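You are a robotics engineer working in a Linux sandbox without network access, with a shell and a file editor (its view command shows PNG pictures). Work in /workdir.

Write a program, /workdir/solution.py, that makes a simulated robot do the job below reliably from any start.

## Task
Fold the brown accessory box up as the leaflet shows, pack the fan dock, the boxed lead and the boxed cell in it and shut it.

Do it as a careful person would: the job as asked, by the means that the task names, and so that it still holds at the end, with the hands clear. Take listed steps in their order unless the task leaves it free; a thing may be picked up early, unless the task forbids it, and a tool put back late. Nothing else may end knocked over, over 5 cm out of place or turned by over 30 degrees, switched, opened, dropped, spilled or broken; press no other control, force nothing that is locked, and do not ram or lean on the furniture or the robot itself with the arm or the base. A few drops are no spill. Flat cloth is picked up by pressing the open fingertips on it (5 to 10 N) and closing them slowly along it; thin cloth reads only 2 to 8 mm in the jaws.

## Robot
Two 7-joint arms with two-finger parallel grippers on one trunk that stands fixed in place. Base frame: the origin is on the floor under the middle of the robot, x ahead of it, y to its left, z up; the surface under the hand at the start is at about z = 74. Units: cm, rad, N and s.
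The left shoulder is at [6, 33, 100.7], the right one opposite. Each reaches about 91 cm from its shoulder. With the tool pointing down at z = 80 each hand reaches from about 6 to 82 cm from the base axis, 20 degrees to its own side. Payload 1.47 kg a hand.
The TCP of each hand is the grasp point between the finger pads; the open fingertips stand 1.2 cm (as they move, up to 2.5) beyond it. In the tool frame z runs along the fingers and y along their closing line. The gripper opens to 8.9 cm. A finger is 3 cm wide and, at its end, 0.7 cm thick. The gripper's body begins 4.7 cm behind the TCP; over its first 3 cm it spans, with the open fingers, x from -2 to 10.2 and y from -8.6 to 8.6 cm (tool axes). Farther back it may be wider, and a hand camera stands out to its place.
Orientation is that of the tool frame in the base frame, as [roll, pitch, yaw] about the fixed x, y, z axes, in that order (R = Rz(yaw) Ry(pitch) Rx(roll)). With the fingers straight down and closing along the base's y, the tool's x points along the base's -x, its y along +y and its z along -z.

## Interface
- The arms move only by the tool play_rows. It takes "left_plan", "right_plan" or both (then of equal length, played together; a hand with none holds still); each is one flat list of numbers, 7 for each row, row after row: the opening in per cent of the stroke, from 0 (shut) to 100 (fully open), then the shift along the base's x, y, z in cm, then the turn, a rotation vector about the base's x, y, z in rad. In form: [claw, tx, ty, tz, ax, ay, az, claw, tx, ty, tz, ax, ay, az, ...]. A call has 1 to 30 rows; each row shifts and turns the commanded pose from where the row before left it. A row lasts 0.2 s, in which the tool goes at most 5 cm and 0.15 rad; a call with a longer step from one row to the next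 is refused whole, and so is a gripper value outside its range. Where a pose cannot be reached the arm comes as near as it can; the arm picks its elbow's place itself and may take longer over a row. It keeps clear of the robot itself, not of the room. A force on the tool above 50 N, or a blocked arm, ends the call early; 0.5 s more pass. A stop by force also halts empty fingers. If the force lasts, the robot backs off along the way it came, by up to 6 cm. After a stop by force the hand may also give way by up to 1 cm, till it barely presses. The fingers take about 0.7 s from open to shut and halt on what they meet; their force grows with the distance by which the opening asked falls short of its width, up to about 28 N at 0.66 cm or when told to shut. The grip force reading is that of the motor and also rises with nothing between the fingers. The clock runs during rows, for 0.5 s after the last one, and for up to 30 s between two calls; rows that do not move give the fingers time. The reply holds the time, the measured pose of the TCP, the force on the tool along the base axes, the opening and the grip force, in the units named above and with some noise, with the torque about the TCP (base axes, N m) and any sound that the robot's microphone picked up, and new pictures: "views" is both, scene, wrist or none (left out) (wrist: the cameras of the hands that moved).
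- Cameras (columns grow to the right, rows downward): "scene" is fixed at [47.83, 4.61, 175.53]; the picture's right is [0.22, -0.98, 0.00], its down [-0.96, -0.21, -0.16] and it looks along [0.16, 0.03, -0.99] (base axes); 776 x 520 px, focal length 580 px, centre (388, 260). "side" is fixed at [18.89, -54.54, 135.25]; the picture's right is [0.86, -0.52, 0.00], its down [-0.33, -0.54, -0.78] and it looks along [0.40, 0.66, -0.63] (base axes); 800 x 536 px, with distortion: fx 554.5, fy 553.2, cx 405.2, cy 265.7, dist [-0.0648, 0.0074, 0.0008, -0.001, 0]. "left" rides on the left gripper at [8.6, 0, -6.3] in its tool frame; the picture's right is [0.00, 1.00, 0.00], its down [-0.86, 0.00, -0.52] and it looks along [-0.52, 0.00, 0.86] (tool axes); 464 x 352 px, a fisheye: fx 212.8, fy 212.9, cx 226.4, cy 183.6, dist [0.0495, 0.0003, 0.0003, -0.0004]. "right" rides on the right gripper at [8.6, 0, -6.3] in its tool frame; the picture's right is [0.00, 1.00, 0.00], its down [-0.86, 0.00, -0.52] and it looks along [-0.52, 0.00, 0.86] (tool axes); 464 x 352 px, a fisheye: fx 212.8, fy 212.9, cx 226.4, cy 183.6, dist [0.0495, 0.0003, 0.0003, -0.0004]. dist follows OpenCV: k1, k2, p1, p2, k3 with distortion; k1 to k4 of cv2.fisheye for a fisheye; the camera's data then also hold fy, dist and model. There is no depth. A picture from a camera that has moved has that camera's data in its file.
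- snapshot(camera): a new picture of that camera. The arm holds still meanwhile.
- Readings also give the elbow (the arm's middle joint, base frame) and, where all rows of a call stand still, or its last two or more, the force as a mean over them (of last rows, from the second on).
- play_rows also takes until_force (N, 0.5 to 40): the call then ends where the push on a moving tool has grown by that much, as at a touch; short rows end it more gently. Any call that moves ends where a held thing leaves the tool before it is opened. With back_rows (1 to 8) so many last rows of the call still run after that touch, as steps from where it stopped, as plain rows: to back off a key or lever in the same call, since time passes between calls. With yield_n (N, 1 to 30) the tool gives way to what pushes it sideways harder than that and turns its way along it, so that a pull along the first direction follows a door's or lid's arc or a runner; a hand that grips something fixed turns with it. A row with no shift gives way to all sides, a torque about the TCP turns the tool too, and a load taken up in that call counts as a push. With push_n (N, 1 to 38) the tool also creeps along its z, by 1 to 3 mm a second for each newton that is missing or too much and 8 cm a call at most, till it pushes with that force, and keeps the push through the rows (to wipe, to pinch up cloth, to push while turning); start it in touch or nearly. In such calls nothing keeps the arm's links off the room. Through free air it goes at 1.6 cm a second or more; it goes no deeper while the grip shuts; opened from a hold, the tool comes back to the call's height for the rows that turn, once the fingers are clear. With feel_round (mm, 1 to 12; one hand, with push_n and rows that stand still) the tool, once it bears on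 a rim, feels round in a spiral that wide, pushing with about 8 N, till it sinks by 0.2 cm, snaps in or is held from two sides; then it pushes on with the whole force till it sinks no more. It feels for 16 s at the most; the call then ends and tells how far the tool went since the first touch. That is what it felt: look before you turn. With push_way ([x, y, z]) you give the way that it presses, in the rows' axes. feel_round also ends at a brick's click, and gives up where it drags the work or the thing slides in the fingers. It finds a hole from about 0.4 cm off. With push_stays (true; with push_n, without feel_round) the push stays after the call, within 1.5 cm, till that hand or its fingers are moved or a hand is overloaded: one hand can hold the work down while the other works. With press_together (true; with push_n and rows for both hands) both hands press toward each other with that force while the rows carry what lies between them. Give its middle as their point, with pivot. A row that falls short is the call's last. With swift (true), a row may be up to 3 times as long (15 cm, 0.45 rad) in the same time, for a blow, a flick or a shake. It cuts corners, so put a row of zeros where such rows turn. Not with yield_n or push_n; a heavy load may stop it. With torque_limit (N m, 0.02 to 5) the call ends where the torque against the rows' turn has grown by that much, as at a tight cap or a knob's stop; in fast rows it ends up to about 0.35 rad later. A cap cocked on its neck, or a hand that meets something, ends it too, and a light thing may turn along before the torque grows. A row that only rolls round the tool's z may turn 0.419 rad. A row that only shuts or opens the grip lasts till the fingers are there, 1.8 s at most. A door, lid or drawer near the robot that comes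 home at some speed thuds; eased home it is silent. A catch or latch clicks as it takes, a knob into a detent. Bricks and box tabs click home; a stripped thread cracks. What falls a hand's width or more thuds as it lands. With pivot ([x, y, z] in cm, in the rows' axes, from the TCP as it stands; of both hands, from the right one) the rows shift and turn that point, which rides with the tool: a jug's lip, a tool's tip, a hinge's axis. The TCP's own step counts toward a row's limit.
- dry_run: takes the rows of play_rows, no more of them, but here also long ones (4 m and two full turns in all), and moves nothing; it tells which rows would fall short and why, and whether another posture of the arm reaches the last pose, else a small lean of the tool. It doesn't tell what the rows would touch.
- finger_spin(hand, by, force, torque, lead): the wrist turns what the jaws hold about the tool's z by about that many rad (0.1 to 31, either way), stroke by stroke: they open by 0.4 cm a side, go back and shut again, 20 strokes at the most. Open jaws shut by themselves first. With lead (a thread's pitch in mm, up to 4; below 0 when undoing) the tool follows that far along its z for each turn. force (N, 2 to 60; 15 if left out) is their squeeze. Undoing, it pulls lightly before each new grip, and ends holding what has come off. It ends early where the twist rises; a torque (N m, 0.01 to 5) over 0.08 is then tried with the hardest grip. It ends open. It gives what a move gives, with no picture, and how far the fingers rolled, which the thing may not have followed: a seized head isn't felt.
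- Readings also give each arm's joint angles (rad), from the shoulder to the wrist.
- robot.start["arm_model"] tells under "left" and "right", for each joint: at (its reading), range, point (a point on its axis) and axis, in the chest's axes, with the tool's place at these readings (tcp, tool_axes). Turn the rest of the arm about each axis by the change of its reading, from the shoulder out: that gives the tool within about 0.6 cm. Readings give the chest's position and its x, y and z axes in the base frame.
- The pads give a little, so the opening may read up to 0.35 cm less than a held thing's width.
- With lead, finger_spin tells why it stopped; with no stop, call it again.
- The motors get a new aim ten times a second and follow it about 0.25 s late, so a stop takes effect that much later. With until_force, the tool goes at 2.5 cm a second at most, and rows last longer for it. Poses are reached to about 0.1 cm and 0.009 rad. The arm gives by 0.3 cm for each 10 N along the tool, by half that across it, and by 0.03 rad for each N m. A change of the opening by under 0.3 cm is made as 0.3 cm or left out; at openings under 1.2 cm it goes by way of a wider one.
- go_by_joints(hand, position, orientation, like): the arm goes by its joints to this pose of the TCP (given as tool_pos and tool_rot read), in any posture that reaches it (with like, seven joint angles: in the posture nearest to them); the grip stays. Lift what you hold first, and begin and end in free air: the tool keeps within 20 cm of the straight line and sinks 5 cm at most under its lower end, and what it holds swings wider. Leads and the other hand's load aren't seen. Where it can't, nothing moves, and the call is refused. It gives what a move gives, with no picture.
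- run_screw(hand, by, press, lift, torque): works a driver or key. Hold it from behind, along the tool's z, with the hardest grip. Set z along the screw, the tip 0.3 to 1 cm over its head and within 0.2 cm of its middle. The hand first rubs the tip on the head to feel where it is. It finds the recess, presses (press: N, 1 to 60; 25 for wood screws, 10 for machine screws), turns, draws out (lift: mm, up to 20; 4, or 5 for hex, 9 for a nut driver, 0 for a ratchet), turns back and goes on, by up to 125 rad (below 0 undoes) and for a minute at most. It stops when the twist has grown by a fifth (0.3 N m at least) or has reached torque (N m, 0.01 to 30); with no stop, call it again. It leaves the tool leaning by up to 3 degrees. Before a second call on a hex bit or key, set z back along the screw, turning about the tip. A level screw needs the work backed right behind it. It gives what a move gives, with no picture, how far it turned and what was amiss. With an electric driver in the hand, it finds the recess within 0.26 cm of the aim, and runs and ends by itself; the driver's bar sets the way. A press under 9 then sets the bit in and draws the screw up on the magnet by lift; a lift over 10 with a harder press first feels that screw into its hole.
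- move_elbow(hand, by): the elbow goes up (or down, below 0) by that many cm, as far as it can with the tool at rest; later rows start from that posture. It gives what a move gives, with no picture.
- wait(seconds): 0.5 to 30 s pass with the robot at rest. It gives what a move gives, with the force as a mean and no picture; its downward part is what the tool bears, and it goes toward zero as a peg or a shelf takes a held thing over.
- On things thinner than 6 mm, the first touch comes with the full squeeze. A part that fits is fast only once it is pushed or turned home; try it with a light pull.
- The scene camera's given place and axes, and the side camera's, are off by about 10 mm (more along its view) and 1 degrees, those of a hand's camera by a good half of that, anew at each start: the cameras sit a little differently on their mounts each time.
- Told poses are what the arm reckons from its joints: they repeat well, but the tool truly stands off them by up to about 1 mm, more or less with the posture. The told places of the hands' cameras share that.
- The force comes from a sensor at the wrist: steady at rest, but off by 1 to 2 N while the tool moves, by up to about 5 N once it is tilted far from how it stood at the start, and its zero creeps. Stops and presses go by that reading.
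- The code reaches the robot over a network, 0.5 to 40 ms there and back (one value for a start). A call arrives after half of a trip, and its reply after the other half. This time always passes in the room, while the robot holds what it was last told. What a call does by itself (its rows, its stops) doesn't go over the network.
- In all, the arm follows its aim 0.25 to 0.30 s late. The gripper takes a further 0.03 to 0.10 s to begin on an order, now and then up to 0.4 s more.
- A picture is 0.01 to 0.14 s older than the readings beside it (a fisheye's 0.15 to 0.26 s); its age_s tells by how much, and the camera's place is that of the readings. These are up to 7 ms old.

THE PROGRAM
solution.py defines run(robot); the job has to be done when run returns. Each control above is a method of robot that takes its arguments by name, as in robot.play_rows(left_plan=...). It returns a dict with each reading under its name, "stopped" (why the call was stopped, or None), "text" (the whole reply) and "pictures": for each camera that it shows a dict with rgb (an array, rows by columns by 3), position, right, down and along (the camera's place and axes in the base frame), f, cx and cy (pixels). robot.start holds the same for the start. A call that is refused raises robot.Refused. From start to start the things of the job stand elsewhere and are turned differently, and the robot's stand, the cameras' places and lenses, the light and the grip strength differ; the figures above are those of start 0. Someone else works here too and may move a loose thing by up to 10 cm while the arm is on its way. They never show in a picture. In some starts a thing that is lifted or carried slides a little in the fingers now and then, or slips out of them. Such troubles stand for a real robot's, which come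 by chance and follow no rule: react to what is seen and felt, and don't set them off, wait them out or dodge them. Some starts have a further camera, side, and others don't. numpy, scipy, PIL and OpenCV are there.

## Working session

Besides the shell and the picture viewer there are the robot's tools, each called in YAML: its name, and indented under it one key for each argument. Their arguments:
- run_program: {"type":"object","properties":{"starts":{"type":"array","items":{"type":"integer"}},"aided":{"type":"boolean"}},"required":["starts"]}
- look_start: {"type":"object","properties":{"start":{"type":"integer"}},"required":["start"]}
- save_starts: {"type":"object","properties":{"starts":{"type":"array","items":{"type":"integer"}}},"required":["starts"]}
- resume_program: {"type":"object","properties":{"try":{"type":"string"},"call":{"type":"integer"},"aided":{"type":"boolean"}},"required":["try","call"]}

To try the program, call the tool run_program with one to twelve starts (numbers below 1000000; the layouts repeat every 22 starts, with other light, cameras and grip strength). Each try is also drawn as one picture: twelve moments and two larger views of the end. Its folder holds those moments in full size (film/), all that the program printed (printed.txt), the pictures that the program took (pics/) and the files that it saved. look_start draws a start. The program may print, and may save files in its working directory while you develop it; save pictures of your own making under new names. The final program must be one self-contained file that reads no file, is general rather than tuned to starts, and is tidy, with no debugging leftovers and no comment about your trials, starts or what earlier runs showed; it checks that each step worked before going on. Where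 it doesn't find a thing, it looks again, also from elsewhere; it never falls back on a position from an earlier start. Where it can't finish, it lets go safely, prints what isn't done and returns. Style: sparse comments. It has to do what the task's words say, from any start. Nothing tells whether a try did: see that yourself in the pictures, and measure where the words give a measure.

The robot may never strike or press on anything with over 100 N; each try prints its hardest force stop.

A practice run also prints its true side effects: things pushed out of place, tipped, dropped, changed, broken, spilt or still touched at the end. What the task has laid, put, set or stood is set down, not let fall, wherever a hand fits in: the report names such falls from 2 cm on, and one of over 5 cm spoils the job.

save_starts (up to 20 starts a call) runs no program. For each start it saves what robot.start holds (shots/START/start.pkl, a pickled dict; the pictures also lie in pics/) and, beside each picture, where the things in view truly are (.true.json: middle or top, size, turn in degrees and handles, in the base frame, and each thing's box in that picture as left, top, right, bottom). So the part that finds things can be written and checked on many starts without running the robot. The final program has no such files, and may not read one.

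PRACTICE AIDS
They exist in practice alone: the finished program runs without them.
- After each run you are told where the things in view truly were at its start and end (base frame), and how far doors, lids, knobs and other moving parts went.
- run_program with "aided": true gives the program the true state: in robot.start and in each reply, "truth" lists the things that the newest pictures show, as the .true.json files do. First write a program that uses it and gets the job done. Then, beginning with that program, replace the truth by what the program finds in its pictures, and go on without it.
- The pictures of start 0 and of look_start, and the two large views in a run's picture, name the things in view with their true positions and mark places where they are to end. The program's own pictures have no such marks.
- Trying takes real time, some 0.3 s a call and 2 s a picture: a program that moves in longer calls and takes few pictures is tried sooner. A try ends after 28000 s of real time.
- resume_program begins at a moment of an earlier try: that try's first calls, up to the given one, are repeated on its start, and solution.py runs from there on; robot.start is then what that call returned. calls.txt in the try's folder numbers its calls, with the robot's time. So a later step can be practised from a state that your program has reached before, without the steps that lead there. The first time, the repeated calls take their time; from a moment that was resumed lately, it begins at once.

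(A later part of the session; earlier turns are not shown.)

```bash
cd /workdir && wc -l dev/*.py && cat dev/fold.py
```

```text
   158 dev/aid.py
    70 dev/aid_old.py
   142 dev/base.py
   219 dev/core.py
    14 dev/e1.py
    22 dev/e2.py
    30 dev/e3.py
    36 dev/e4.py
    38 dev/e5.py
    42 dev/e6.py
    22 dev/e7.py
  1467 dev/final_069.py
   418 dev/fold.py
   351 dev/fold_063.py
   199 dev/fold_old.py
   116 dev/items.py
    74 dev/job.py
   100 dev/lib0.py
    22 dev/m1.py
    10 dev/m2.py
     4 dev/m3.py
    14 dev/mk.py
    16 dev/mont.py
    40 dev/off.py
    26 dev/ortho.py
   248 dev/pack.py
   208 dev/see.py
    86 dev/shape.py
     9 dev/sum.py
  4201 total


Panel = namedtuple("Panel", "name x y out length camera")
FRONT = Panel("front wall", 0, FRONT_Y, Y, WALL + ROLL_TOP + INNER, X)


class Folder(Bench):
    def finger(self, panel, d, z):
        """An upright finger whose inner face is d outside the panel's crease."""
        box = self.box
        return Pose(box.at(panel.x, panel.y, z) + box.axes @ panel.out * (d + FINGER), attitude(box.axes @ panel.camera))

    def pad(self, panel, d, z, lean=5.0, width=5.0):
        """Open jaws with the end of the outer finger's pad d outside the panel's crease."""
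        box = self.box
        out = box.axes @ panel.out
        tip = box.at(panel.x, panel.y, z) + out * d + (Z * sin(lean) - out * cos(lean)) * width / 2
        return Pose(tip, attitude(box.axes @ panel.camera, lean, out), width)

    def catch_edge(self, hand, panel, push):
        """Sets a pad on the table against a flat panel's edge; returns the table's height and the give, or None."""
        arms, length, out = self.arms, panel.length, self.box.axes @ panel.out

        def felt():
            tip = arms.pose(hand).tip - self.pad(panel, 0, 0).tip
            force = arms.force(hand) - free
            return tip @ out, tip[2], force @ out, force[2]

        for gap in (1.2, 0.4):
            arms.move(hand, self.pad(panel, length + gap, 3.0))
            if not arms.move(hand, self.pad(panel, length + gap, 0.7), until_force=10):
                return None
            free = arms.force(hand)
            arms.move(hand, self.pad(panel, length + gap, -0.5), step=0.12, until_force=4)
            floor = felt()[1]
            # Beyond the table's edge it is the inner finger that touches, on the card.
            on_table = floor > -0.08
            if on_table or self.pad(panel, length - 1.5, 0, width=0).tip[0] < self.top.edge:
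                level = floor
                break
        else:
            level = floor = max(floor, -0.2) + 0.22
        log("   floor %.2f" % floor, on_table, end="")
        if floor > 0.22:
            return None
        d, z = length - 0.3, level - 0.2 * on_table
        arms.move(hand, self.pad(panel, length + gap, z + 0.3 * (not on_table)), self.pad(panel, length + gap - 0.1, z))
        for _ in range(6):
            arms.move(hand, self.pad(panel, d, z), step=0.35)
            edge, height, against, up = felt()
            log(" (%.2f %.2f %.0f %.0f)" % (edge - length, height, against, up), end="")
            missing = push + 0.3 * up * on_table - against
            if edge < length - 1.0:
                return None
            if missing < 1.5 and (up > 1.0 or not on_table):
                self.box = self.box.moved(out * np.clip(edge - length, -0.5, 0.4))
                return floor, min(edge, length + 0.4) - d
            d -= np.clip(missing / 13, 0, 0.6)
            z -= np.clip((4 - up) / 25, -0.15, 0.2) * on_table

    def prise(self, hand, panel, push, angle=58.0):
        """Lifts a flat panel by the friction of a finger pad on its edge, far enough to break its crease."""
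        caught = self.catch_edge(hand, panel, push)
        if not caught:
            return False
        (floor, give), length, path = caught, panel.length, []
        for a in np.arange(0.0, angle + 0.1, 12.5 / length):
            r = length - give * np.interp(a, [20, 60], [1, 0.6])
            path.append(self.pad(panel, r * cos(a), floor + r * sin(a) + np.interp(a * length, [0, 30], [-0.15, 0.1]) * cos(a)))
        self.arms.move(hand, *path)
        log("   top", self.arms.force(hand), end="")
        note("prised")
        high = (length + 0.6) * sin(angle)
        self.arms.move(hand, self.pad(panel, (length + 0.8) * cos(angle), high), self.pad(panel, length + 1.5, high),
                       self.finger(panel, length + 1.5, high), step=1.2)
        return True

    def sweep(self, hand, panel, angle, dwell):
        """Takes a raised panel on with the face of an upright finger and bends it over to the angle."""
        arms, length = self.arms, panel.length
        arms.move(hand, self.finger(panel, length + 1.5, 4.0), self.finger(panel, length + 1.5, 0.3))
        path = []
        for a in np.append(np.arange(10.0, angle, 5.0), angle):
            r = length - np.interp(a, [20, 60, 90], [0.5, 0.35, 0.9])
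            z = r * sin(a) - np.interp(a, [20, 60, 90], [0.4, 0.55, 0]) + CARD * max(0, -cos(a))
            path.append(self.finger(panel, r * cos(a) + CARD / 2 * sin(a), max(0.3, z)))
        arms.move(hand, *path, step=0.45)
        arms.wait(dwell)
        log("   swept", arms.force(hand), end="")
        note("swept")
        back = [self.finger(panel, (length + 0.8) * cos(a), (length + 0.8) * sin(a)) for a in np.arange(min(angle, 140), 89, -12.0)]
        arms.move(hand, *back, self.finger(panel, length + 1.5, length + 2), step=1.5)

    def look_at(self, hand, panel):
        self.approach(hand, lambda: self.pad(panel, panel.length + 1.2, 0), panel.name)
        return self.angles[panel.name]

    def bend(self, hand, panel, holder, pin, push, angle, rest):
        """Folds a panel up and over until it stays at `rest` degrees or more."""
        for attempt in range(5):
            self.hold(holder, *pin)
            now = self.look_at(hand, panel)
            if now >= rest:
                return
            self.hold(holder, *pin)
            if now > 15 or self.prise(hand, panel, push + attempt):
                self.sweep(hand, panel, angle, 8 + 10 * attempt if now > 15 else 8)
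                self.angles[panel.name] = rest + 10
        if self.look_at(hand, panel) < rest - 8:
            raise Failed("the %s does not stay up" % panel.name)

    def raise_side(self, sign):
        panel = Panel(named("side", sign), sign * SIDE_X, 2.0, sign * X, WALL, Y)
        self.bend(self.front, panel, self.back, (-3.0 * sign, -2.0), 12, 140, 68)

    def slide(self, goal):
        """Draws the blank along the table by its raised side."""
        arms, hand = self.arms, self.front
        self.park(self.back)

        def grip(box, z, width):
            return Pose(box.at(-SIDE_X - 0.1 * width, 0, z), attitude(box.y), width)

        for _ in range(4):
            self.approach(hand, lambda: grip(self.box, 0, 5))
            box = self.box
            way, spin = goal.origin - box.origin, goal.turn_from(box)
            if np.linalg.norm(way) < 1.0 and abs(spin) < 3:
                return
            arms.move(hand, grip(box, 6.5, 5))
            if not arms.move(hand, grip(box, 2.4, 5), until_force=8):
                continue
            arms.move(hand, grip(box, 2.4, 0), grip(box, 2.4, 0), step=0.3)
            log("   side", arms.width(hand), end="")
            if arms.width(hand) > CARD / 2:
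                arms.move(hand, *[grip(box.moved(way * k, spin * k), 2.4, 0) for k in np.linspace(0.1, 1, 10)], step=1.0, swing=0.05)
                self.box = goal
            arms.move(hand, *[arms.aim[hand].opened(5).shifted(-0.5 * self.box.x)] * 2)
        raise Failed("the blank could not be drawn into reach")

    def fold_ear(self, hand, sign, end, angle, dwell):
        """Turns an ear in about its upright crease."""
        arms, name = self.arms, named("front ear" if end > 0 else "back ear", sign)

        def behind(a, away=0.0):
            along, normal = vec(-sign * sin(a), end * cos(a), 0), vec(sign * cos(a), end * sin(a), 0)
            corner = vec(1.0, 1.5, 0) * np.clip(4 * normal, -1, 1)
            p = vec(sign * (SIDE_X + away), end * EAR_Y, 1.6) + 3.8 * along + CARD / 2 * normal + corner
            return Pose(self.box.at(*p), attitude(end * self.box.y))

        if self.angles.get(name, 0) > 20:
            return
        self.approach(hand, lambda: behind(0, 3), height=10)
        if not arms.move(hand, behind(0, 3), until_force=8):
            raise Failed("there is no room beside the " + name)
        free = arms.force(hand)  # dev
        arms.move(hand, *[behind(a) for a in np.append(np.arange(0, angle, 7.5), angle)], step=0.8)
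        arms.wait(dwell)
        log("   ear", arms.force(hand) - free, end="")
        note("ear held")
        arms.move(hand, *[behind(a) for a in np.arange(angle - 15, 44, -15)], step=2)
        self.rise(hand, 10)
        self.angles[name] = 0.55 * angle
        before, views = self.box, self.locate()
        straight, bent = (sum(view.agreement(folded(self.box, {**self.angles, name: a})) for view in views) for a in (0, 0.55 * angle))
        log("   bent by %.4f" % (bent - straight))
        if straight > bent + 0.003 or np.linalg.norm(self.box.origin - before.origin) > 2:
            self.angles[name] = 0
            raise Failed("the %s is not folded in" % name)

    def fold_back_ears(self):
        self.park(self.back)
        self.hold(self.front, 0, 2, force=15)
        for sign in (FAR, NEAR):
            self.fold_ear(self.back, sign, -1, 166, 6)

    def hold_base(self):
        self.hold(self.back, 0, -3.5, lean=26)

    def fold_front_ears(self):
        self.park(self.front)
        self.hold_base()
        for sign in (FAR, NEAR):
            self.fold_ear(self.front, sign, 1, 142, 3)

    def astride(self, inner, outer):
        """The jaws across the front wall, their pads' ends at these (distance inside the crease, height)."""
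        box = self.box
        inner, outer = (box.at(0, FRONT_Y - s, z) for s, z in (inner, outer))
        lean = np.degrees(np.arctan2((inner - outer)[2], (outer - inner) @ box.y))
        return Pose((inner + outer) / 2, attitude(box.x, lean, box.y), np.linalg.norm(inner - outer))

    def crease_strip(self):
        """Wedges a pad under the inner wall and bends it over, so that the outer of its two creases gives first."""
        arms, hand, wall = self.arms, self.front, FRONT
        caught = self.catch_edge(hand, wall, 7)
        if not caught:
            return
        (floor, give), path = caught, []
        for a in np.r_[0:6:1.2, 6:31:3.0]:
            r = wall.length - give - np.interp(a, [0, 15, 25, 30], [0, 0.3, 0.8, 1.2])
            z = floor + r * sin(a) + np.interp(a, [0, 3], [-0.15, 0.05])
            path.append(self.pad(wall, r * cos(a), z, np.interp(a, [4, 22], [5, 45])))

        def under(slope):
            r = np.interp(slope, [60, 130], [3.9, 3.4])
            d, z = WALL + r * cos(slope) + 0.15 * sin(slope), r * sin(slope) + np.interp(slope, [60, 130], [0.55, 0.3])
            return self.pad(wall, d, z, np.interp(slope, [55, 100], [45, 0]))

        arms.move(hand, *path, *[under(a) for a in range(60, 141, 4)])
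        arms.wait(5)
        note("over", [self.back])
        arms.move(hand, *[under(a) for a in (120, 105, 95, 80)], self.pad(wall, wall.length, 4.5, 0), step=0.8)

    def on_strip(self, angle, lean, r, width=0.0):
        """The jaws on the strip, r beyond its outer crease, with the front wall at this angle."""
        box = self.box
        crease = box.at(0, FRONT_Y + WALL * cos(angle), CARD / 2 + WALL * sin(angle))
        return Pose(crease + r * (Z * cos(lean) + box.y * sin(lean)), attitude(box.x, lean, box.y), width)

    def clamp_strip(self, way_in, way_out, way_back):
        """Shuts the jaws on the strip, takes it along a path, waits for the creases to set and lets go."""
        arms, hand = self.arms, self.front
        arms.move(hand, *way_in, *[way_in[-1].opened(0)] * 2, step=0.5)
        log(arms.width(hand), arms.force(hand), end="")
        note("clamped", [self.back])
        if arms.width(hand) > CARD / 2 and arms.move(hand, *way_out, step=0.45, swing=0.06, until_force=25):
            arms.wait(5)
            log(arms.width(hand), arms.force(hand), end="")
            note("bent", [self.back])
            arms.move(hand, *way_back, step=0.8)
        arms.grip(hand, 5)
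        arms.shift(hand, 6 * Z)
        note("free")

    def lift_wall(self):
        """Lifts the front wall by the strip, which already stands up."""
        def held(angle, width=0.0):
            return self.on_strip(angle, np.interp(angle, [20, 70], [0, -15]), 2.6, width)

        self.arms.move(self.front, self.pad(FRONT, FRONT.length - 0.5, 7, 0, 8))
        if self.arms.move(self.front, self.pad(FRONT, FRONT.length - 0.5, 2.6, 0, 8), until_force=8):
            self.clamp_strip([self.pad(FRONT, WALL + 0.15, 3.2, 0, 5), held(6, CARD)], [held(a) for a in range(10, 81, 5)], [held(a) for a in (65, 50, 40)])

    def bend_strip(self):
        """With the front wall up and the strip still straight: takes the strip over its inner crease and bends the outer one."""
        def held(k, width=0.0):
            return self.on_strip(60 - 53 * k, 15 - 43 * k, 0.55, width)

        self.arms.move(self.front, self.pad(FRONT, FRONT.length + 0.5, 10, 20, 7))
        if self.arms.move(self.front, self.pad(FRONT, FRONT.length + 0.5, 4.8, 20, 7), until_force=8):
            self.clamp_strip([self.pad(FRONT, 2.7, 4.9, 15, 4), held(0, CARD)], [held(k) for k in np.linspace(0, 1, 12)], [held(0.55)])

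    def roll_front(self):
        for _ in range(8):
            self.hold_base()
            self.approach(self.front, lambda: self.pad(FRONT, FRONT.length + 1.2, 0), "front wall", "wall top")
            self.hold_base()
            wall, top = self.angles["front wall"], self.angles["wall top"]
            if wall < 18:
                self.lift_wall() if top > 25 else self.crease_strip()
            elif top < 36:
                self.bend_strip()
            else:
                self.tuck()
                return self.lock_tabs()
        raise Failed("the front wall does not come up")

    def tuck(self):
        arms, hand = self.arms, self.front

        def backing(s, z):
            return self.astride((s + 8.8 * cos(48), z + 8.8 * sin(48)), (s, z))

        arms.move(hand, backing(-8, 10), backing(-8, 6), backing(-6, 1.5))
        arms.move(hand, backing(-3.6, 1.5), backing(-2.6, 2.6), backing(-1.4, 3.5), backing(0.05, 3.8), step=0.5)
        note("backed", [self.back])
        way = [(3.1, 8.5, 3.8), (3.7, 6.8, 3.8), (4.1, 5.2, 3.7), (4.1, 4.3, 3.5), (3.8, 3.45, 3.2), (3.3, 2.7, 2.7), (2.7, 2.0, 2.0)]
        for s, z, outer in way:
            arms.move(hand, self.astride((s, z), (0.0, outer)), step=0.25, swing=0.05)
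            for _ in range(3):
                if arms.force(hand)[2] > 12:
                    arms.wait(1.5)
            log(arms.width(hand), arms.force(hand), end="")
            note("rolled", [self.back])

    def lock_tabs(self):
        """Rocks the squeezing jaws: one way lifts the tabs over the floor, the other pulls them into their slots."""
        arms, hand, box = self.arms, self.front, self.box

        def rocked(s, z, lean, tight=0.7):
            across, inner = box.y * cos(lean) + Z * sin(lean), box.at(0, FRONT_Y - s, z)
            width = (box.at(0, FRONT_Y + CARD / 2, WALL + CARD / 2) - inner) @ across
            return Pose(inner + across * width / 2, attitude(box.x, -lean, box.y), max(0, width - tight))

        arms.clicks = 0
        for lean in (16, 18, 20, 20):
            arms.move(hand, rocked(3.2, 1.6, 8, -0.2), rocked(2.9, 1.0, lean, -0.2), step=0.3, swing=0.06)
            for k in np.linspace(0, 1, 6):
                arms.move(hand, rocked(2.4 - 1.5 * k, 1 + 0.5 * min(1, 1.2 * k), lean * (1 - k)), step=0.15, swing=0.03)
            arms.move(hand, *[rocked(0.85, 1.4, 0)] * 3)
            log(arms.width(hand), arms.force(hand), end="")
            note("squeezed", [self.back])
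            if arms.width(hand) < 1.3:
                arms.move(hand, *[rocked(0.85, 1.4 - a / 50, a) for a in np.linspace(0, lean, 5)], step=0.15, swing=0.03)
                arms.wait(1)
                note("pulled", [self.back])
            if arms.clicks >= 2:
                break
        arms.move(hand, rocked(1.5, 1.5, 8, -1), rocked(1.5, 2.5, 0, -1.5), step=0.4)
        self.rise(hand)
        note("locked", [self.back])
        if arms.clicks < 2:
            self.angles.update({"front wall": 60, "wall top": 75, "inner wall": 45})
            raise Failed("the inner wall's tabs did not click into their slots")
        self.angles.update({named(part, s): 90 for part in ("side", "front ear") for s in (NEAR, FAR)})
        self.angles.update({"front wall": 90, "wall top": 82, "inner wall": 97})

    def crease_lid(self):
        self.park(self.back)
        pin = (0, -15.5)
        for sign in (FAR, NEAR):
            self.bend(self.back, Panel(named("wing", sign), sign * WING_X, -22.0, sign * X, WING, -Y), self.front, pin, 17, 172, 88)
        self.bend(self.back, Panel("flap", 0, FLAP_Y, -Y, FLAP, X), self.front, pin, 18, 145, 72)

    def hold_roll(self):
        self.hold(self.front, 0, FRONT_Y + 0.05, WALL + 0.35, 20)

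    def behind_lid(self, y, z):
        """A leaning finger with the lower edge of its tip at this place."""
        box = self.box
        return Pose(box.at(0, y, z) - FINGER * sin(45) * (box.y + Z), attitude(box.x, 45, -box.y))

    def on_lid(self, rise, r=9.3):
        """The leaning finger on the lid, which stands `rise` degrees above shut."""
        off = CARD / 2 + 2 * FINGER * sin(max(0, 45 - rise))
        return self.behind_lid(BACK_Y + r * cos(rise) - off * sin(rise), 5.1 + r * sin(rise) + off * cos(rise))

    def push_lid(self, *poses, step):
        if not self.arms.move(self.back, *poses, step=step, until_force=15):
            raise Failed("the lid catches on something")

    def push_lid_up(self):
        """Slides the leaning finger under the lid and brings the back wall upright."""
        reach, start = WALL + LID, self.behind_lid(FLAP_Y - 4.5, 1.3)
        self.travel(self.back, start, 20)
        self.arms.move(self.back, start.shifted(5 * Z))
        self.push_lid(start, step=1.2)
        path = [self.behind_lid(BACK_Y - reach * cos(a) + 1.8, max(1.3, reach * sin(a) - 1.8)) for a in (0, 15, 30)]
        path += [self.behind_lid(BACK_Y - (reach - d) * cos(a) - CARD / 2 * sin(a), (reach - d) * sin(a))
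                 for a, d in ((45, 2.5), (60, 3), (75, 4.5), (90, 6))]
        self.push_lid(*path, self.on_lid(72), step=1.2)

    def raise_lid(self):
        arms, hand = self.arms, self.back

        def on_flap(a, width, depth=1.2):
            box = self.box
            along, normal = -box.y * cos(a) + Z * sin(a), box.y * sin(a) + Z * cos(a)
            return Pose(box.at(0, BACK_Y, CARD / 2) + along * (WALL + LID + 0.15) + normal * depth, attitude(box.x, a - 5, box.y), width)

        self.rise(self.front)
        self.approach(hand, lambda: on_flap(0, 3.5), "back wall", height=20)
        self.hold_roll()
        if self.angles["back wall"] < 6:
            arms.move(hand, on_flap(0, 3.5, 5))
            if not arms.move(hand, on_flap(0, 3.5), until_force=8):
                raise Failed("the jaws do not get round the flap")
            arms.move(hand, on_flap(0, 0), on_flap(0, 0))
            if arms.width(hand) < CARD / 2:
                raise Failed("the jaws missed the flap")
            arms.move(hand, *[on_flap(a, 0) for a in range(5, 56, 5)], step=1.2)
            note("lifted")
            arms.move(hand, *[on_flap(a, 0) for a in range(50, 19, -5)], step=1.2)
            arms.move(hand, on_flap(20, 4), on_flap(20, 4, 5))
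            note("released")
        self.push_lid_up()
        note("lid up")
        arms.wait(15)
        arms.move(hand, self.on_lid(90), self.behind_lid(-14, 14), self.behind_lid(-24, 14), self.behind_lid(-30, 20), step=1.5)
        self.angles["back wall"] = 40
        self.locate("back wall")
        if self.angles["back wall"] < 15:
            raise Failed("the lid has fallen back")

    def shut(self):
        arms, hand = self.arms, self.back

        def guide(y, z):
            box = self.box
            return Pose(box.at(0, y + 1.5 * cos(20), z - 1.5 * sin(20)), attitude(box.y, 20, box.y))

        self.park(hand)
        self.locate("back wall")
        self.hold_roll()
        self.push_lid_up()
        note("up")
        self.push_lid(*[self.on_lid(e) for e in (60, 50, 40, 33)], step=0.8)
        note("half")
        self.holding.pop(self.front)
        arms.move(self.front, guide(6.8, 7.0), guide(9.8, 7.2), step=1)
        self.push_lid(self.on_lid(26), self.on_lid(19), step=0.8)
        note("ajar")
        arms.move(self.front, guide(6.5, 7.2), step=0.5)
        self.push_lid(self.on_lid(12), step=0.8)
        note("guided")
        arms.move(self.front, guide(9, 7.2), guide(14, 12), step=1)
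        self.push_lid(*[self.on_lid(e) for e in (6, 0)], step=0.5)
        arms.move(hand, self.on_lid(-3), step=0.2, until_force=12)
        arms.wait(15)
        arms.shift(hand, 3 * Z, step=0.5)
        for hand in HANDS:
            self.park(hand)
        self.angles.update({"back wall": 88, "lid": 90, "flap": 88})
        self.locate("lid")
        note("shut", ["left", "right", "scene"])
        if self.angles["back wall"] + self.angles["lid"] < 170:
            raise Failed("the lid does not stay shut")
```

```bash
cd /workdir && cat dev/core.py dev/base.py dev/job.py
```

```text
import re
from collections import namedtuple
from contextlib import suppress
from itertools import product

import cv2
import numpy as np
from scipy.spatial.transform import Rotation

HANDS = ("left", "right")
STROKE = 8.87
FINGER = 0.7
X, Y, Z = np.eye(3)


class Failed(Exception):
    pass


def vec(*v):
    return np.array(v, float)


def unit(v):
    return v / np.linalg.norm(v)


def turn(axis, degrees):
    return Rotation.from_rotvec(np.radians(degrees) * np.asarray(axis, float)).as_matrix()


def rotvec(R):
    return Rotation.from_matrix(R).as_rotvec()


def sin(degrees):
    return np.sin(np.radians(degrees))


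def cos(degrees):
    return np.cos(np.radians(degrees))


def tip_reach(width):
    """How far the fingertips stand beyond the TCP at this opening."""
    return np.sqrt(5.5 ** 2 - (width / 2 - 0.89) ** 2) - 2.99


def attitude(camera, lean=0.0, toward=X):
    """Fingers down, the wrist leaning `toward`, the hand camera on the side `camera`."""
    R = np.column_stack([camera, np.cross(-Z, camera), -Z])
    return turn(unit(np.cross(Z, toward)), lean) @ R


class Pose:
    """A hand's pose, given by the point midway between its fingertips."""

    def __init__(self, tip, R, width=0.0):
        self.tip, self.R, self.width = np.array(tip, float), R, width

    @property
    def tcp(self):
        return self.tip - self.R[:, 2] * tip_reach(self.width)

    def shifted(self, by):
        return Pose(self.tip + by, self.R, self.width)

    def opened(self, width):
        return Pose(self.tip, self.R, width)


class Chain:
    """Kinematics of one arm."""

    def __init__(self, model, chest):
        self.at, self.range = np.array(model["at"]), np.array(model["range"])
        self.points = np.array(model["point"]) + chest
        self.axes = np.array([unit(np.array(a)) for a in model["axis"]])
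        self.tcp = np.array(model["tcp"]) + chest
        self.R = Rotation.from_matrix(np.array(model["tool_axes"]).T).as_matrix()

    def forward(self, q):
        R, t, points, axes = np.eye(3), np.zeros(3), [], []
        steps = Rotation.from_rotvec(self.axes * (q - self.at)[:, None]).as_matrix()
        for point, axis, step in zip(self.points, self.axes, steps):
            points.append(R @ point + t)
            axes.append(R @ axis)
            t, R = t + R @ (point - step @ point), R @ step
        return R @ self.tcp + t, R @ self.R, np.array(points), np.array(axes)

    def solve(self, pose):
        """Joint angles with the elbow up and out, or None if out of reach."""
        q, free = vec(0.4, 0.3, 0.15, 1.6, 0, 1.2, 0), [0, 1, 3, 4, 5, 6]
        for _ in range(80):
            p, R, points, axes = self.forward(q)
            miss = np.r_[pose.tcp - p, 30 * rotvec(pose.R @ R.T)]
            if np.linalg.norm(miss) < 0.05:
                q[6] = (q[6] + np.pi) % (2 * np.pi) - np.pi
                return q
            J = np.vstack([np.cross(axes, p - points).T, 30 * axes.T])[:, free]
            step = np.linalg.solve(J.T @ J + np.eye(6), J.T @ miss)
            q[free] += step * min(1, 0.5 / np.abs(step).max())
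        return None


class Arms:
    """Plays poses on the robot and keeps track of what was commanded."""

    def __init__(self, robot):
        self.robot, self.reply, self.clicks = robot, robot.start, 0
        chest = np.array(robot.start["chest position"])
        self.chain = {h: Chain(robot.start["arm_model"][h], chest) for h in HANDS}
        self.aim = {}
        for h in HANDS:
            self.aim[h] = self.pose(h, self.width(h) if self.width(h) > 0.2 else 0.0)

    def width(self, hand):
        return min(STROKE, max(0.0, self.reply[hand + "_grip_width"]))

    def force(self, hand):
        return np.array(self.reply[hand + "_contact_force"])

    def joints(self, hand):
        return np.array(self.reply[hand + "_joint angles"])

    def pose(self, hand, width=None):
        """The measured pose."""
        width = self.aim[hand].width if width is None else width
        R = Rotation.from_euler("xyz", self.reply[hand + "_tool_rot"]).as_matrix()
        return Pose(self.reply[hand + "_tool_pos"] + R[:, 2] * tip_reach(width), R, width)

    def links(self, hand):
        """Centres and radii of balls that cover the arm."""
        _, _, joints, _ = self.chain[hand].forward(self.joints(hand))
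        pose = self.pose(hand)
        x, _, z = pose.R.T
        line = [*joints[[0, 2, 3, 4, 6]], pose.tcp - 9 * z]
        centres = np.vstack([np.linspace(a, b, 6) for a, b in zip(line, line[1:])] + [pose.tcp - 7 * z + 8 * x, pose.tcp - 4 * z, pose.tcp])
        return centres, np.r_[np.repeat([8, 8, 7, 6.5, 5.5], 6), 3.5, 4.5, 2.5]

    def rows(self, hand, poses, step, swing):
        last, out = self.aim[hand], []
        for pose in poses:
            spin = rotvec(pose.R @ last.R.T)
            way = max(np.linalg.norm(pose.tip - last.tip), np.linalg.norm(pose.tcp - last.tcp))
            n = max(1, int(np.ceil(max(way / step, np.linalg.norm(spin) / swing) - 1e-6)))
            for k in np.arange(1, n + 1) / n:
                R = Rotation.from_rotvec(spin * k).as_matrix() @ last.R
                out.append(Pose(last.tip + k * (pose.tip - last.tip), R, last.width + k * (pose.width - last.width)))
            last = pose
        return out

    def play(self, paths, step=3.5, swing=0.14, carrying=False, **options):
        """Runs each hand through its poses; False if the robot stopped on the way."""
        rows = {h: self.rows(h, path, step, swing) for h, path in paths.items()}
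        first, count = 0, max(len(r) for r in rows.values())
        while first < count:
            plans = {h + "_plan": [] for h in rows}
            for h, r in rows.items():
                for i in range(first, min(count, first + 30)):
                    pose, last = r[min(i, len(r) - 1)], self.aim[h]
                    row = [min(100, 100 * pose.width / STROKE), *(pose.tcp - last.tcp), *rotvec(pose.R @ last.R.T)]
                    plans[h + "_plan"] += [float(v) for v in row]
                    self.aim[h] = pose
            self.reply = self.robot.play_rows(**plans, **options)
            self.clicks += sum(line.count("click") for line in self.reply["text"].split("\n") if line.startswith("heard"))
            stopped = self.reply["stopped"]
            if stopped or "push_n" in options:
                for h in rows:
                    self.aim[h] = self.pose(h)
            if not stopped:
                first += 30
                continue
            released = re.search(r"row (\d+).*left the tool", stopped)
            if carrying or not released:
                return False
            done = min(first + int(released[1]), count - 1)
            rest = {h: r[min(done, len(r) - 1):] for h, r in rows.items()}
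            return self.play(rest, step, swing, **options)
        return True

    def move(self, hand, *poses, **options):
        return self.play({hand: poses}, **options)

    def shift(self, hand, by, **options):
        return self.move(hand, self.aim[hand].shifted(by), **options)

    def grip(self, hand, width):
        aim = self.aim[hand]
        pose = Pose(aim.tcp + aim.R[:, 2] * tip_reach(width), aim.R, width)
        self.move(hand, pose, pose)

    def wait(self, seconds):
        self.reply = self.robot.wait(seconds=seconds)

    def reaches(self, hand, *poses):
        for pose in poses:
            q = self.chain[hand].solve(pose)
            if q is None or abs(q[6]) > 2.9:
                return False
        return True

    def swing_to(self, hand, pose):
        """Goes to a pose in free air, ending in the preferred posture."""
        q = self.chain[hand].solve(pose)
        if q is None:
            raise Failed("a place is out of the %s hand's reach" % hand)
        if abs(pose.width - self.aim[hand].width) > 0.05:
            self.grip(hand, pose.width)
        try:
            self.reply = self.robot.go_by_joints(
                hand=hand, position=pose.tcp.tolist(),
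                orientation=Rotation.from_matrix(pose.R).as_euler("xyz").tolist(), like=q.tolist())
            self.aim[hand] = self.pose(hand)
        except self.robot.Refused:
            self.move(hand, pose, until_force=25)
        now = self.pose(hand)
        if np.linalg.norm(now.tip - pose.tip) > 1.5 or np.linalg.norm(rotvec(now.R @ pose.R.T)) > 0.1:
            raise Failed("the %s hand did not get to its place" % hand)


class Bench:
    """Knows where things are, gets the hands to them and pins the box."""

    def __init__(self, robot):
        self.arms = Arms(robot)
        self.table = 74.0
        self.mounts, self.greys = {camera: np.zeros(6) for camera in robot.start["pictures"]}, {}
        self.items, self.top, self.work = packing_list(), None, None
        self.box, self.angles, self.holding = None, {}, {}

    @property
    def front(self):
        return HANDS[self.box.side < 0]

    @property
    def back(self):
        return HANDS[self.box.side > 0]

    def outward(self, hand):
        return self.box.y if hand == self.front else -self.box.y

    def rise(self, hand, height=14.0):
        self.holding.pop(hand, None)
        aim = self.arms.aim[hand]
        if aim.tip[2] < self.table + height - 0.5:
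            self.arms.shift(hand, Z * (self.table + height - aim.tip[2]))

    def travel(self, hand, pose, height=14.0):
        """Goes over everything to a point straight above the pose."""
        self.rise(hand, height)
        self.arms.swing_to(hand, pose.shifted(Z * max(0, self.table + height - pose.tip[2])))

    def park(self, hand):
        side = Y if hand == "left" else -Y
        self.travel(hand, Pose(vec(42, 0, self.table + 22) + 36 * side, attitude(side)), 22)

    def make_way(self, hand, pose):
        other = HANDS[hand == "left"]
        if np.linalg.norm((self.arms.aim[other].tip - pose.tip)[:2]) < 24:
            self.park(other)

    def press(self, hand, pose, force):
        """Comes down on the box and keeps pressing it onto the table, without dragging at it."""
        arms, push = self.arms, dict(step=0.4, push_n=force, push_stays=True, push_way=[0, 0, -1])
        self.make_way(hand, pose)
        self.travel(hand, pose)
        if arms.move(hand, pose.shifted(0.6 * Z), until_force=12):
            arms.move(hand, pose.shifted(-1.2 * Z), step=0.25, until_force=0.3 * force)
            arms.move(hand, *[arms.aim[hand]] * 7, **push)
            log("   pressed", arms.force(hand), arms.joints(hand)[3], end="")
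            if not arms.move(hand, *[arms.aim[hand].shifted(arms.force(hand) * vec(1, 1, 0) / 20)] * 5, **push):
                arms.move(hand, *[arms.aim[hand]] * 7, **push)
            log("   hold", arms.force(hand), self.box.local(arms.pose(hand).tip))
            if arms.force(hand)[2] > 0.6 * force:
                return True
        self.rise(hand)
        return False

    def hold(self, hand, x, y, z=CARD, force=35.0, lean=20):
        """Makes sure that the hand pins the box at this place of it."""
        for _ in range(4):
            if self.holding.get(hand) == (x, y) and self.arms.force(hand)[2] > 0.5 * force:
                if np.linalg.norm((self.box.local(self.arms.pose(hand).tip) - (x, y, 0))[:2]) < (0.5 if z > 1 else 1.5):
                    return
            for a in (lean, 30, 36):
                pose = Pose(self.box.at(x, y, z + 1.5 * sin(a) * (z < 1) + 0.3), attitude(self.outward(hand), a, self.outward(hand)))
                if self.arms.reaches(hand, pose, pose.shifted(14 * Z)):
                    break
            if self.press(hand, pose, force):
                self.holding[hand] = (x, y)
            self.locate()
        raise Failed("the box could not be held down")

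    def view(self, camera):
        picture = self.arms.robot.snapshot(camera=camera)["pictures"][camera]
        return View(camera, picture, {h: self.arms.links(h) for h in HANDS}, self.mounts[camera], self.greys.get(camera))

    def views(self, *cameras):
        self.arms.wait(0.5)
        return [self.view(camera) for camera in cameras]

    def locate(self, *names):
        """Measures the box's place and its angles; the named panels may stand at any angle."""
        views = self.views(*HANDS, "scene")
        box, angles, share = track_box(views, self.box, self.angles, names)
        if share < 0.7:
            again = track_box(views, find_box(views, self.table, self.angles, self.box.side), self.angles, names)
            box, angles, share = max((box, angles, share), again, key=lambda fit: fit[2])
        log("   located %.2f" % share, end="")
        if share < 0.5:
            raise Failed("the box is not to be made out")
        self.box, self.angles = box, angles
        return views

    def approach(self, hand, pose, *names, height=14.0):
        """Hovers over a pose that goes with the box, and looks from there."""
        for _ in range(3):
            self.travel(hand, pose(), height)
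            self.locate(*names)
            if np.linalg.norm((self.arms.aim[hand].tip - pose().tip)[:2]) < 2:
                return
        raise Failed("the box does not stay where it is")

    def feel_table(self, hand, box):
        pose = Pose(box.at(0, -3, CARD), attitude(Y if hand == "left" else -Y))
        self.travel(hand, pose)
        if not self.arms.move(hand, pose.shifted(4 * Z), until_force=15) or not self.arms.move(hand, pose.shifted(Z), until_force=5) \
                or self.arms.move(hand, pose.shifted(-2 * Z), step=0.12, until_force=4):
            raise Failed("the table is not where it seems to be")
        self.table = self.arms.pose(hand).tip[2] - CARD + 0.03 * self.arms.force(hand)[2]
        log("table", self.table, self.arms.force(hand))

    def survey(self):
        """Looks at the flat blank from several sides, which also tells how each camera sits on its mount."""
        for hand in sorted(HANDS, key=lambda h: -abs(self.arms.aim[h].tip[1])):
            self.park(hand)
        self.mounts = {camera: np.zeros(6) for camera in self.mounts}
        views = self.views(*self.mounts)
        box = find_box(views, self.table, {})
        middle = box.at(0, -7)
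        for hand, side in zip(HANDS, (Y, -Y)):
            for tip, R in ((middle - 5 * X + 5 * side + 20 * Z, attitude(X, 25, -X)), (middle - 4 * X + 16 * Z, attitude(unit(side / 3 - X)))):
                if self.arms.reaches(hand, Pose(tip, R)):
                    self.travel(hand, Pose(tip, R))
                    views += self.views(hand)
            if hand == HANDS[int(middle[1] < 0)]:
                self.feel_table(hand, box)
            self.park(hand)
        views += self.views("scene")
        self.greys = table_greys(views, box)
        for view in views:
            view.balance(self.greys.get(view.camera, view.guess_grey()))
        box = box.moved(Z * (self.table - box.origin[2]))
        self.box, _, counts = fit_box(views, box, {}, {}, (14, 10, 8, 5, 3, 2, 2), calibrate=True)
        log("survey", counts[:, 0] / (counts[:, 1] + 1), self.box.origin, self.box.heading)
        if counts.sum() < 500 or (counts[:, 0] < 0.7 * counts[:, 1] - 15).any():
            raise Failed("the pictures of the blank do not agree")
        for item in self.items:
            item.find(views, np.arange(20, 100, 0.4), np.arange(-75, 70, 0.4), self.table)
        self.top = Table(views, self.box, self.items)


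class Job(Packer):
    def prepare(self):
        self.survey()
        self.work = self.work_place()
        log("work", self.work.origin, self.top.edge)

    def clear_table(self):
        for item in self.items:
            if not item.place:
                self.hunt(item)
        self.make_room(self.items)

    def check_bench(self):
        """Notices things that have been moved meanwhile and gets them out of the way, or back to the work place."""
        before = self.box
        views = self.locate()
        shoved = np.linalg.norm(self.box.origin - before.origin) > 2 or abs(self.box.turn_from(before)) > 6
        moved = []
        for item in self.items:
            place = item.place
            if not item.packed and item.match(views, place)[0] < 0.4 and self.look_for(item, views, place.origin):
                moved += [item] * bool(np.linalg.norm(item.place.origin - place.origin) > 1.5)
        self.make_room([item for item in self.items if not item.packed] if shoved else moved)
        if self.angles.get("near side", 0) > 45 and self.angles.get("back wall", 0) < 15:
            if np.linalg.norm(self.box.origin - self.work.origin) > 2 or abs(self.box.turn_from(self.work)) > 5:
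                self.slide(self.work)

    def withdraw(self):
        """Lets go of whatever is held and takes both hands out of the way."""
        for hand in (h for h in HANDS if h not in self.holding):
            if self.arms.width(hand) > self.arms.aim[hand].width + 0.15:
                self.arms.grip(hand, min(STROKE, self.arms.width(hand) + 2))
            self.arms.shift(hand, -4 * self.arms.aim[hand].R[:, 2], step=1.0)
            self.rise(hand, 22)
        for hand in HANDS:
            self.park(hand)

    def steps(self):
        return [
            ("find the blank", self.prepare),
            ("make room", self.clear_table),
            ("raise the near side", lambda: self.raise_side(NEAR)),
            ("raise the far side", lambda: self.raise_side(FAR)),
            ("fold the back ears in", self.fold_back_ears),
            ("fold the front ears in", self.fold_front_ears),
            ("roll the front wall over and lock it", self.roll_front),
            ("crease the lid's wings and flap", self.crease_lid),
            ("raise the back wall and the lid", self.raise_lid),
            *[("pack the " + item.name, lambda item=item: self.pack(item)) for item in self.items],
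            ("shut the box", self.shut),
        ]


def run(robot):
    job = Job(robot)
    steps = job.steps()
    for done, (what, step) in enumerate(steps):
        log("==", what)
        for _ in range(4):
            try:
                if done >= 2:
                    job.check_bench()
                step()
                break
            except (Failed, robot.Refused) as trouble:
                print("Could not %s: %s" % (what, trouble))
                with suppress(Failed, robot.Refused):
                    job.withdraw()
        else:
            print("Not done: " + "; ".join(what for what, _ in steps[done:]))
            return
    print("The box is folded, packed and shut.")
```

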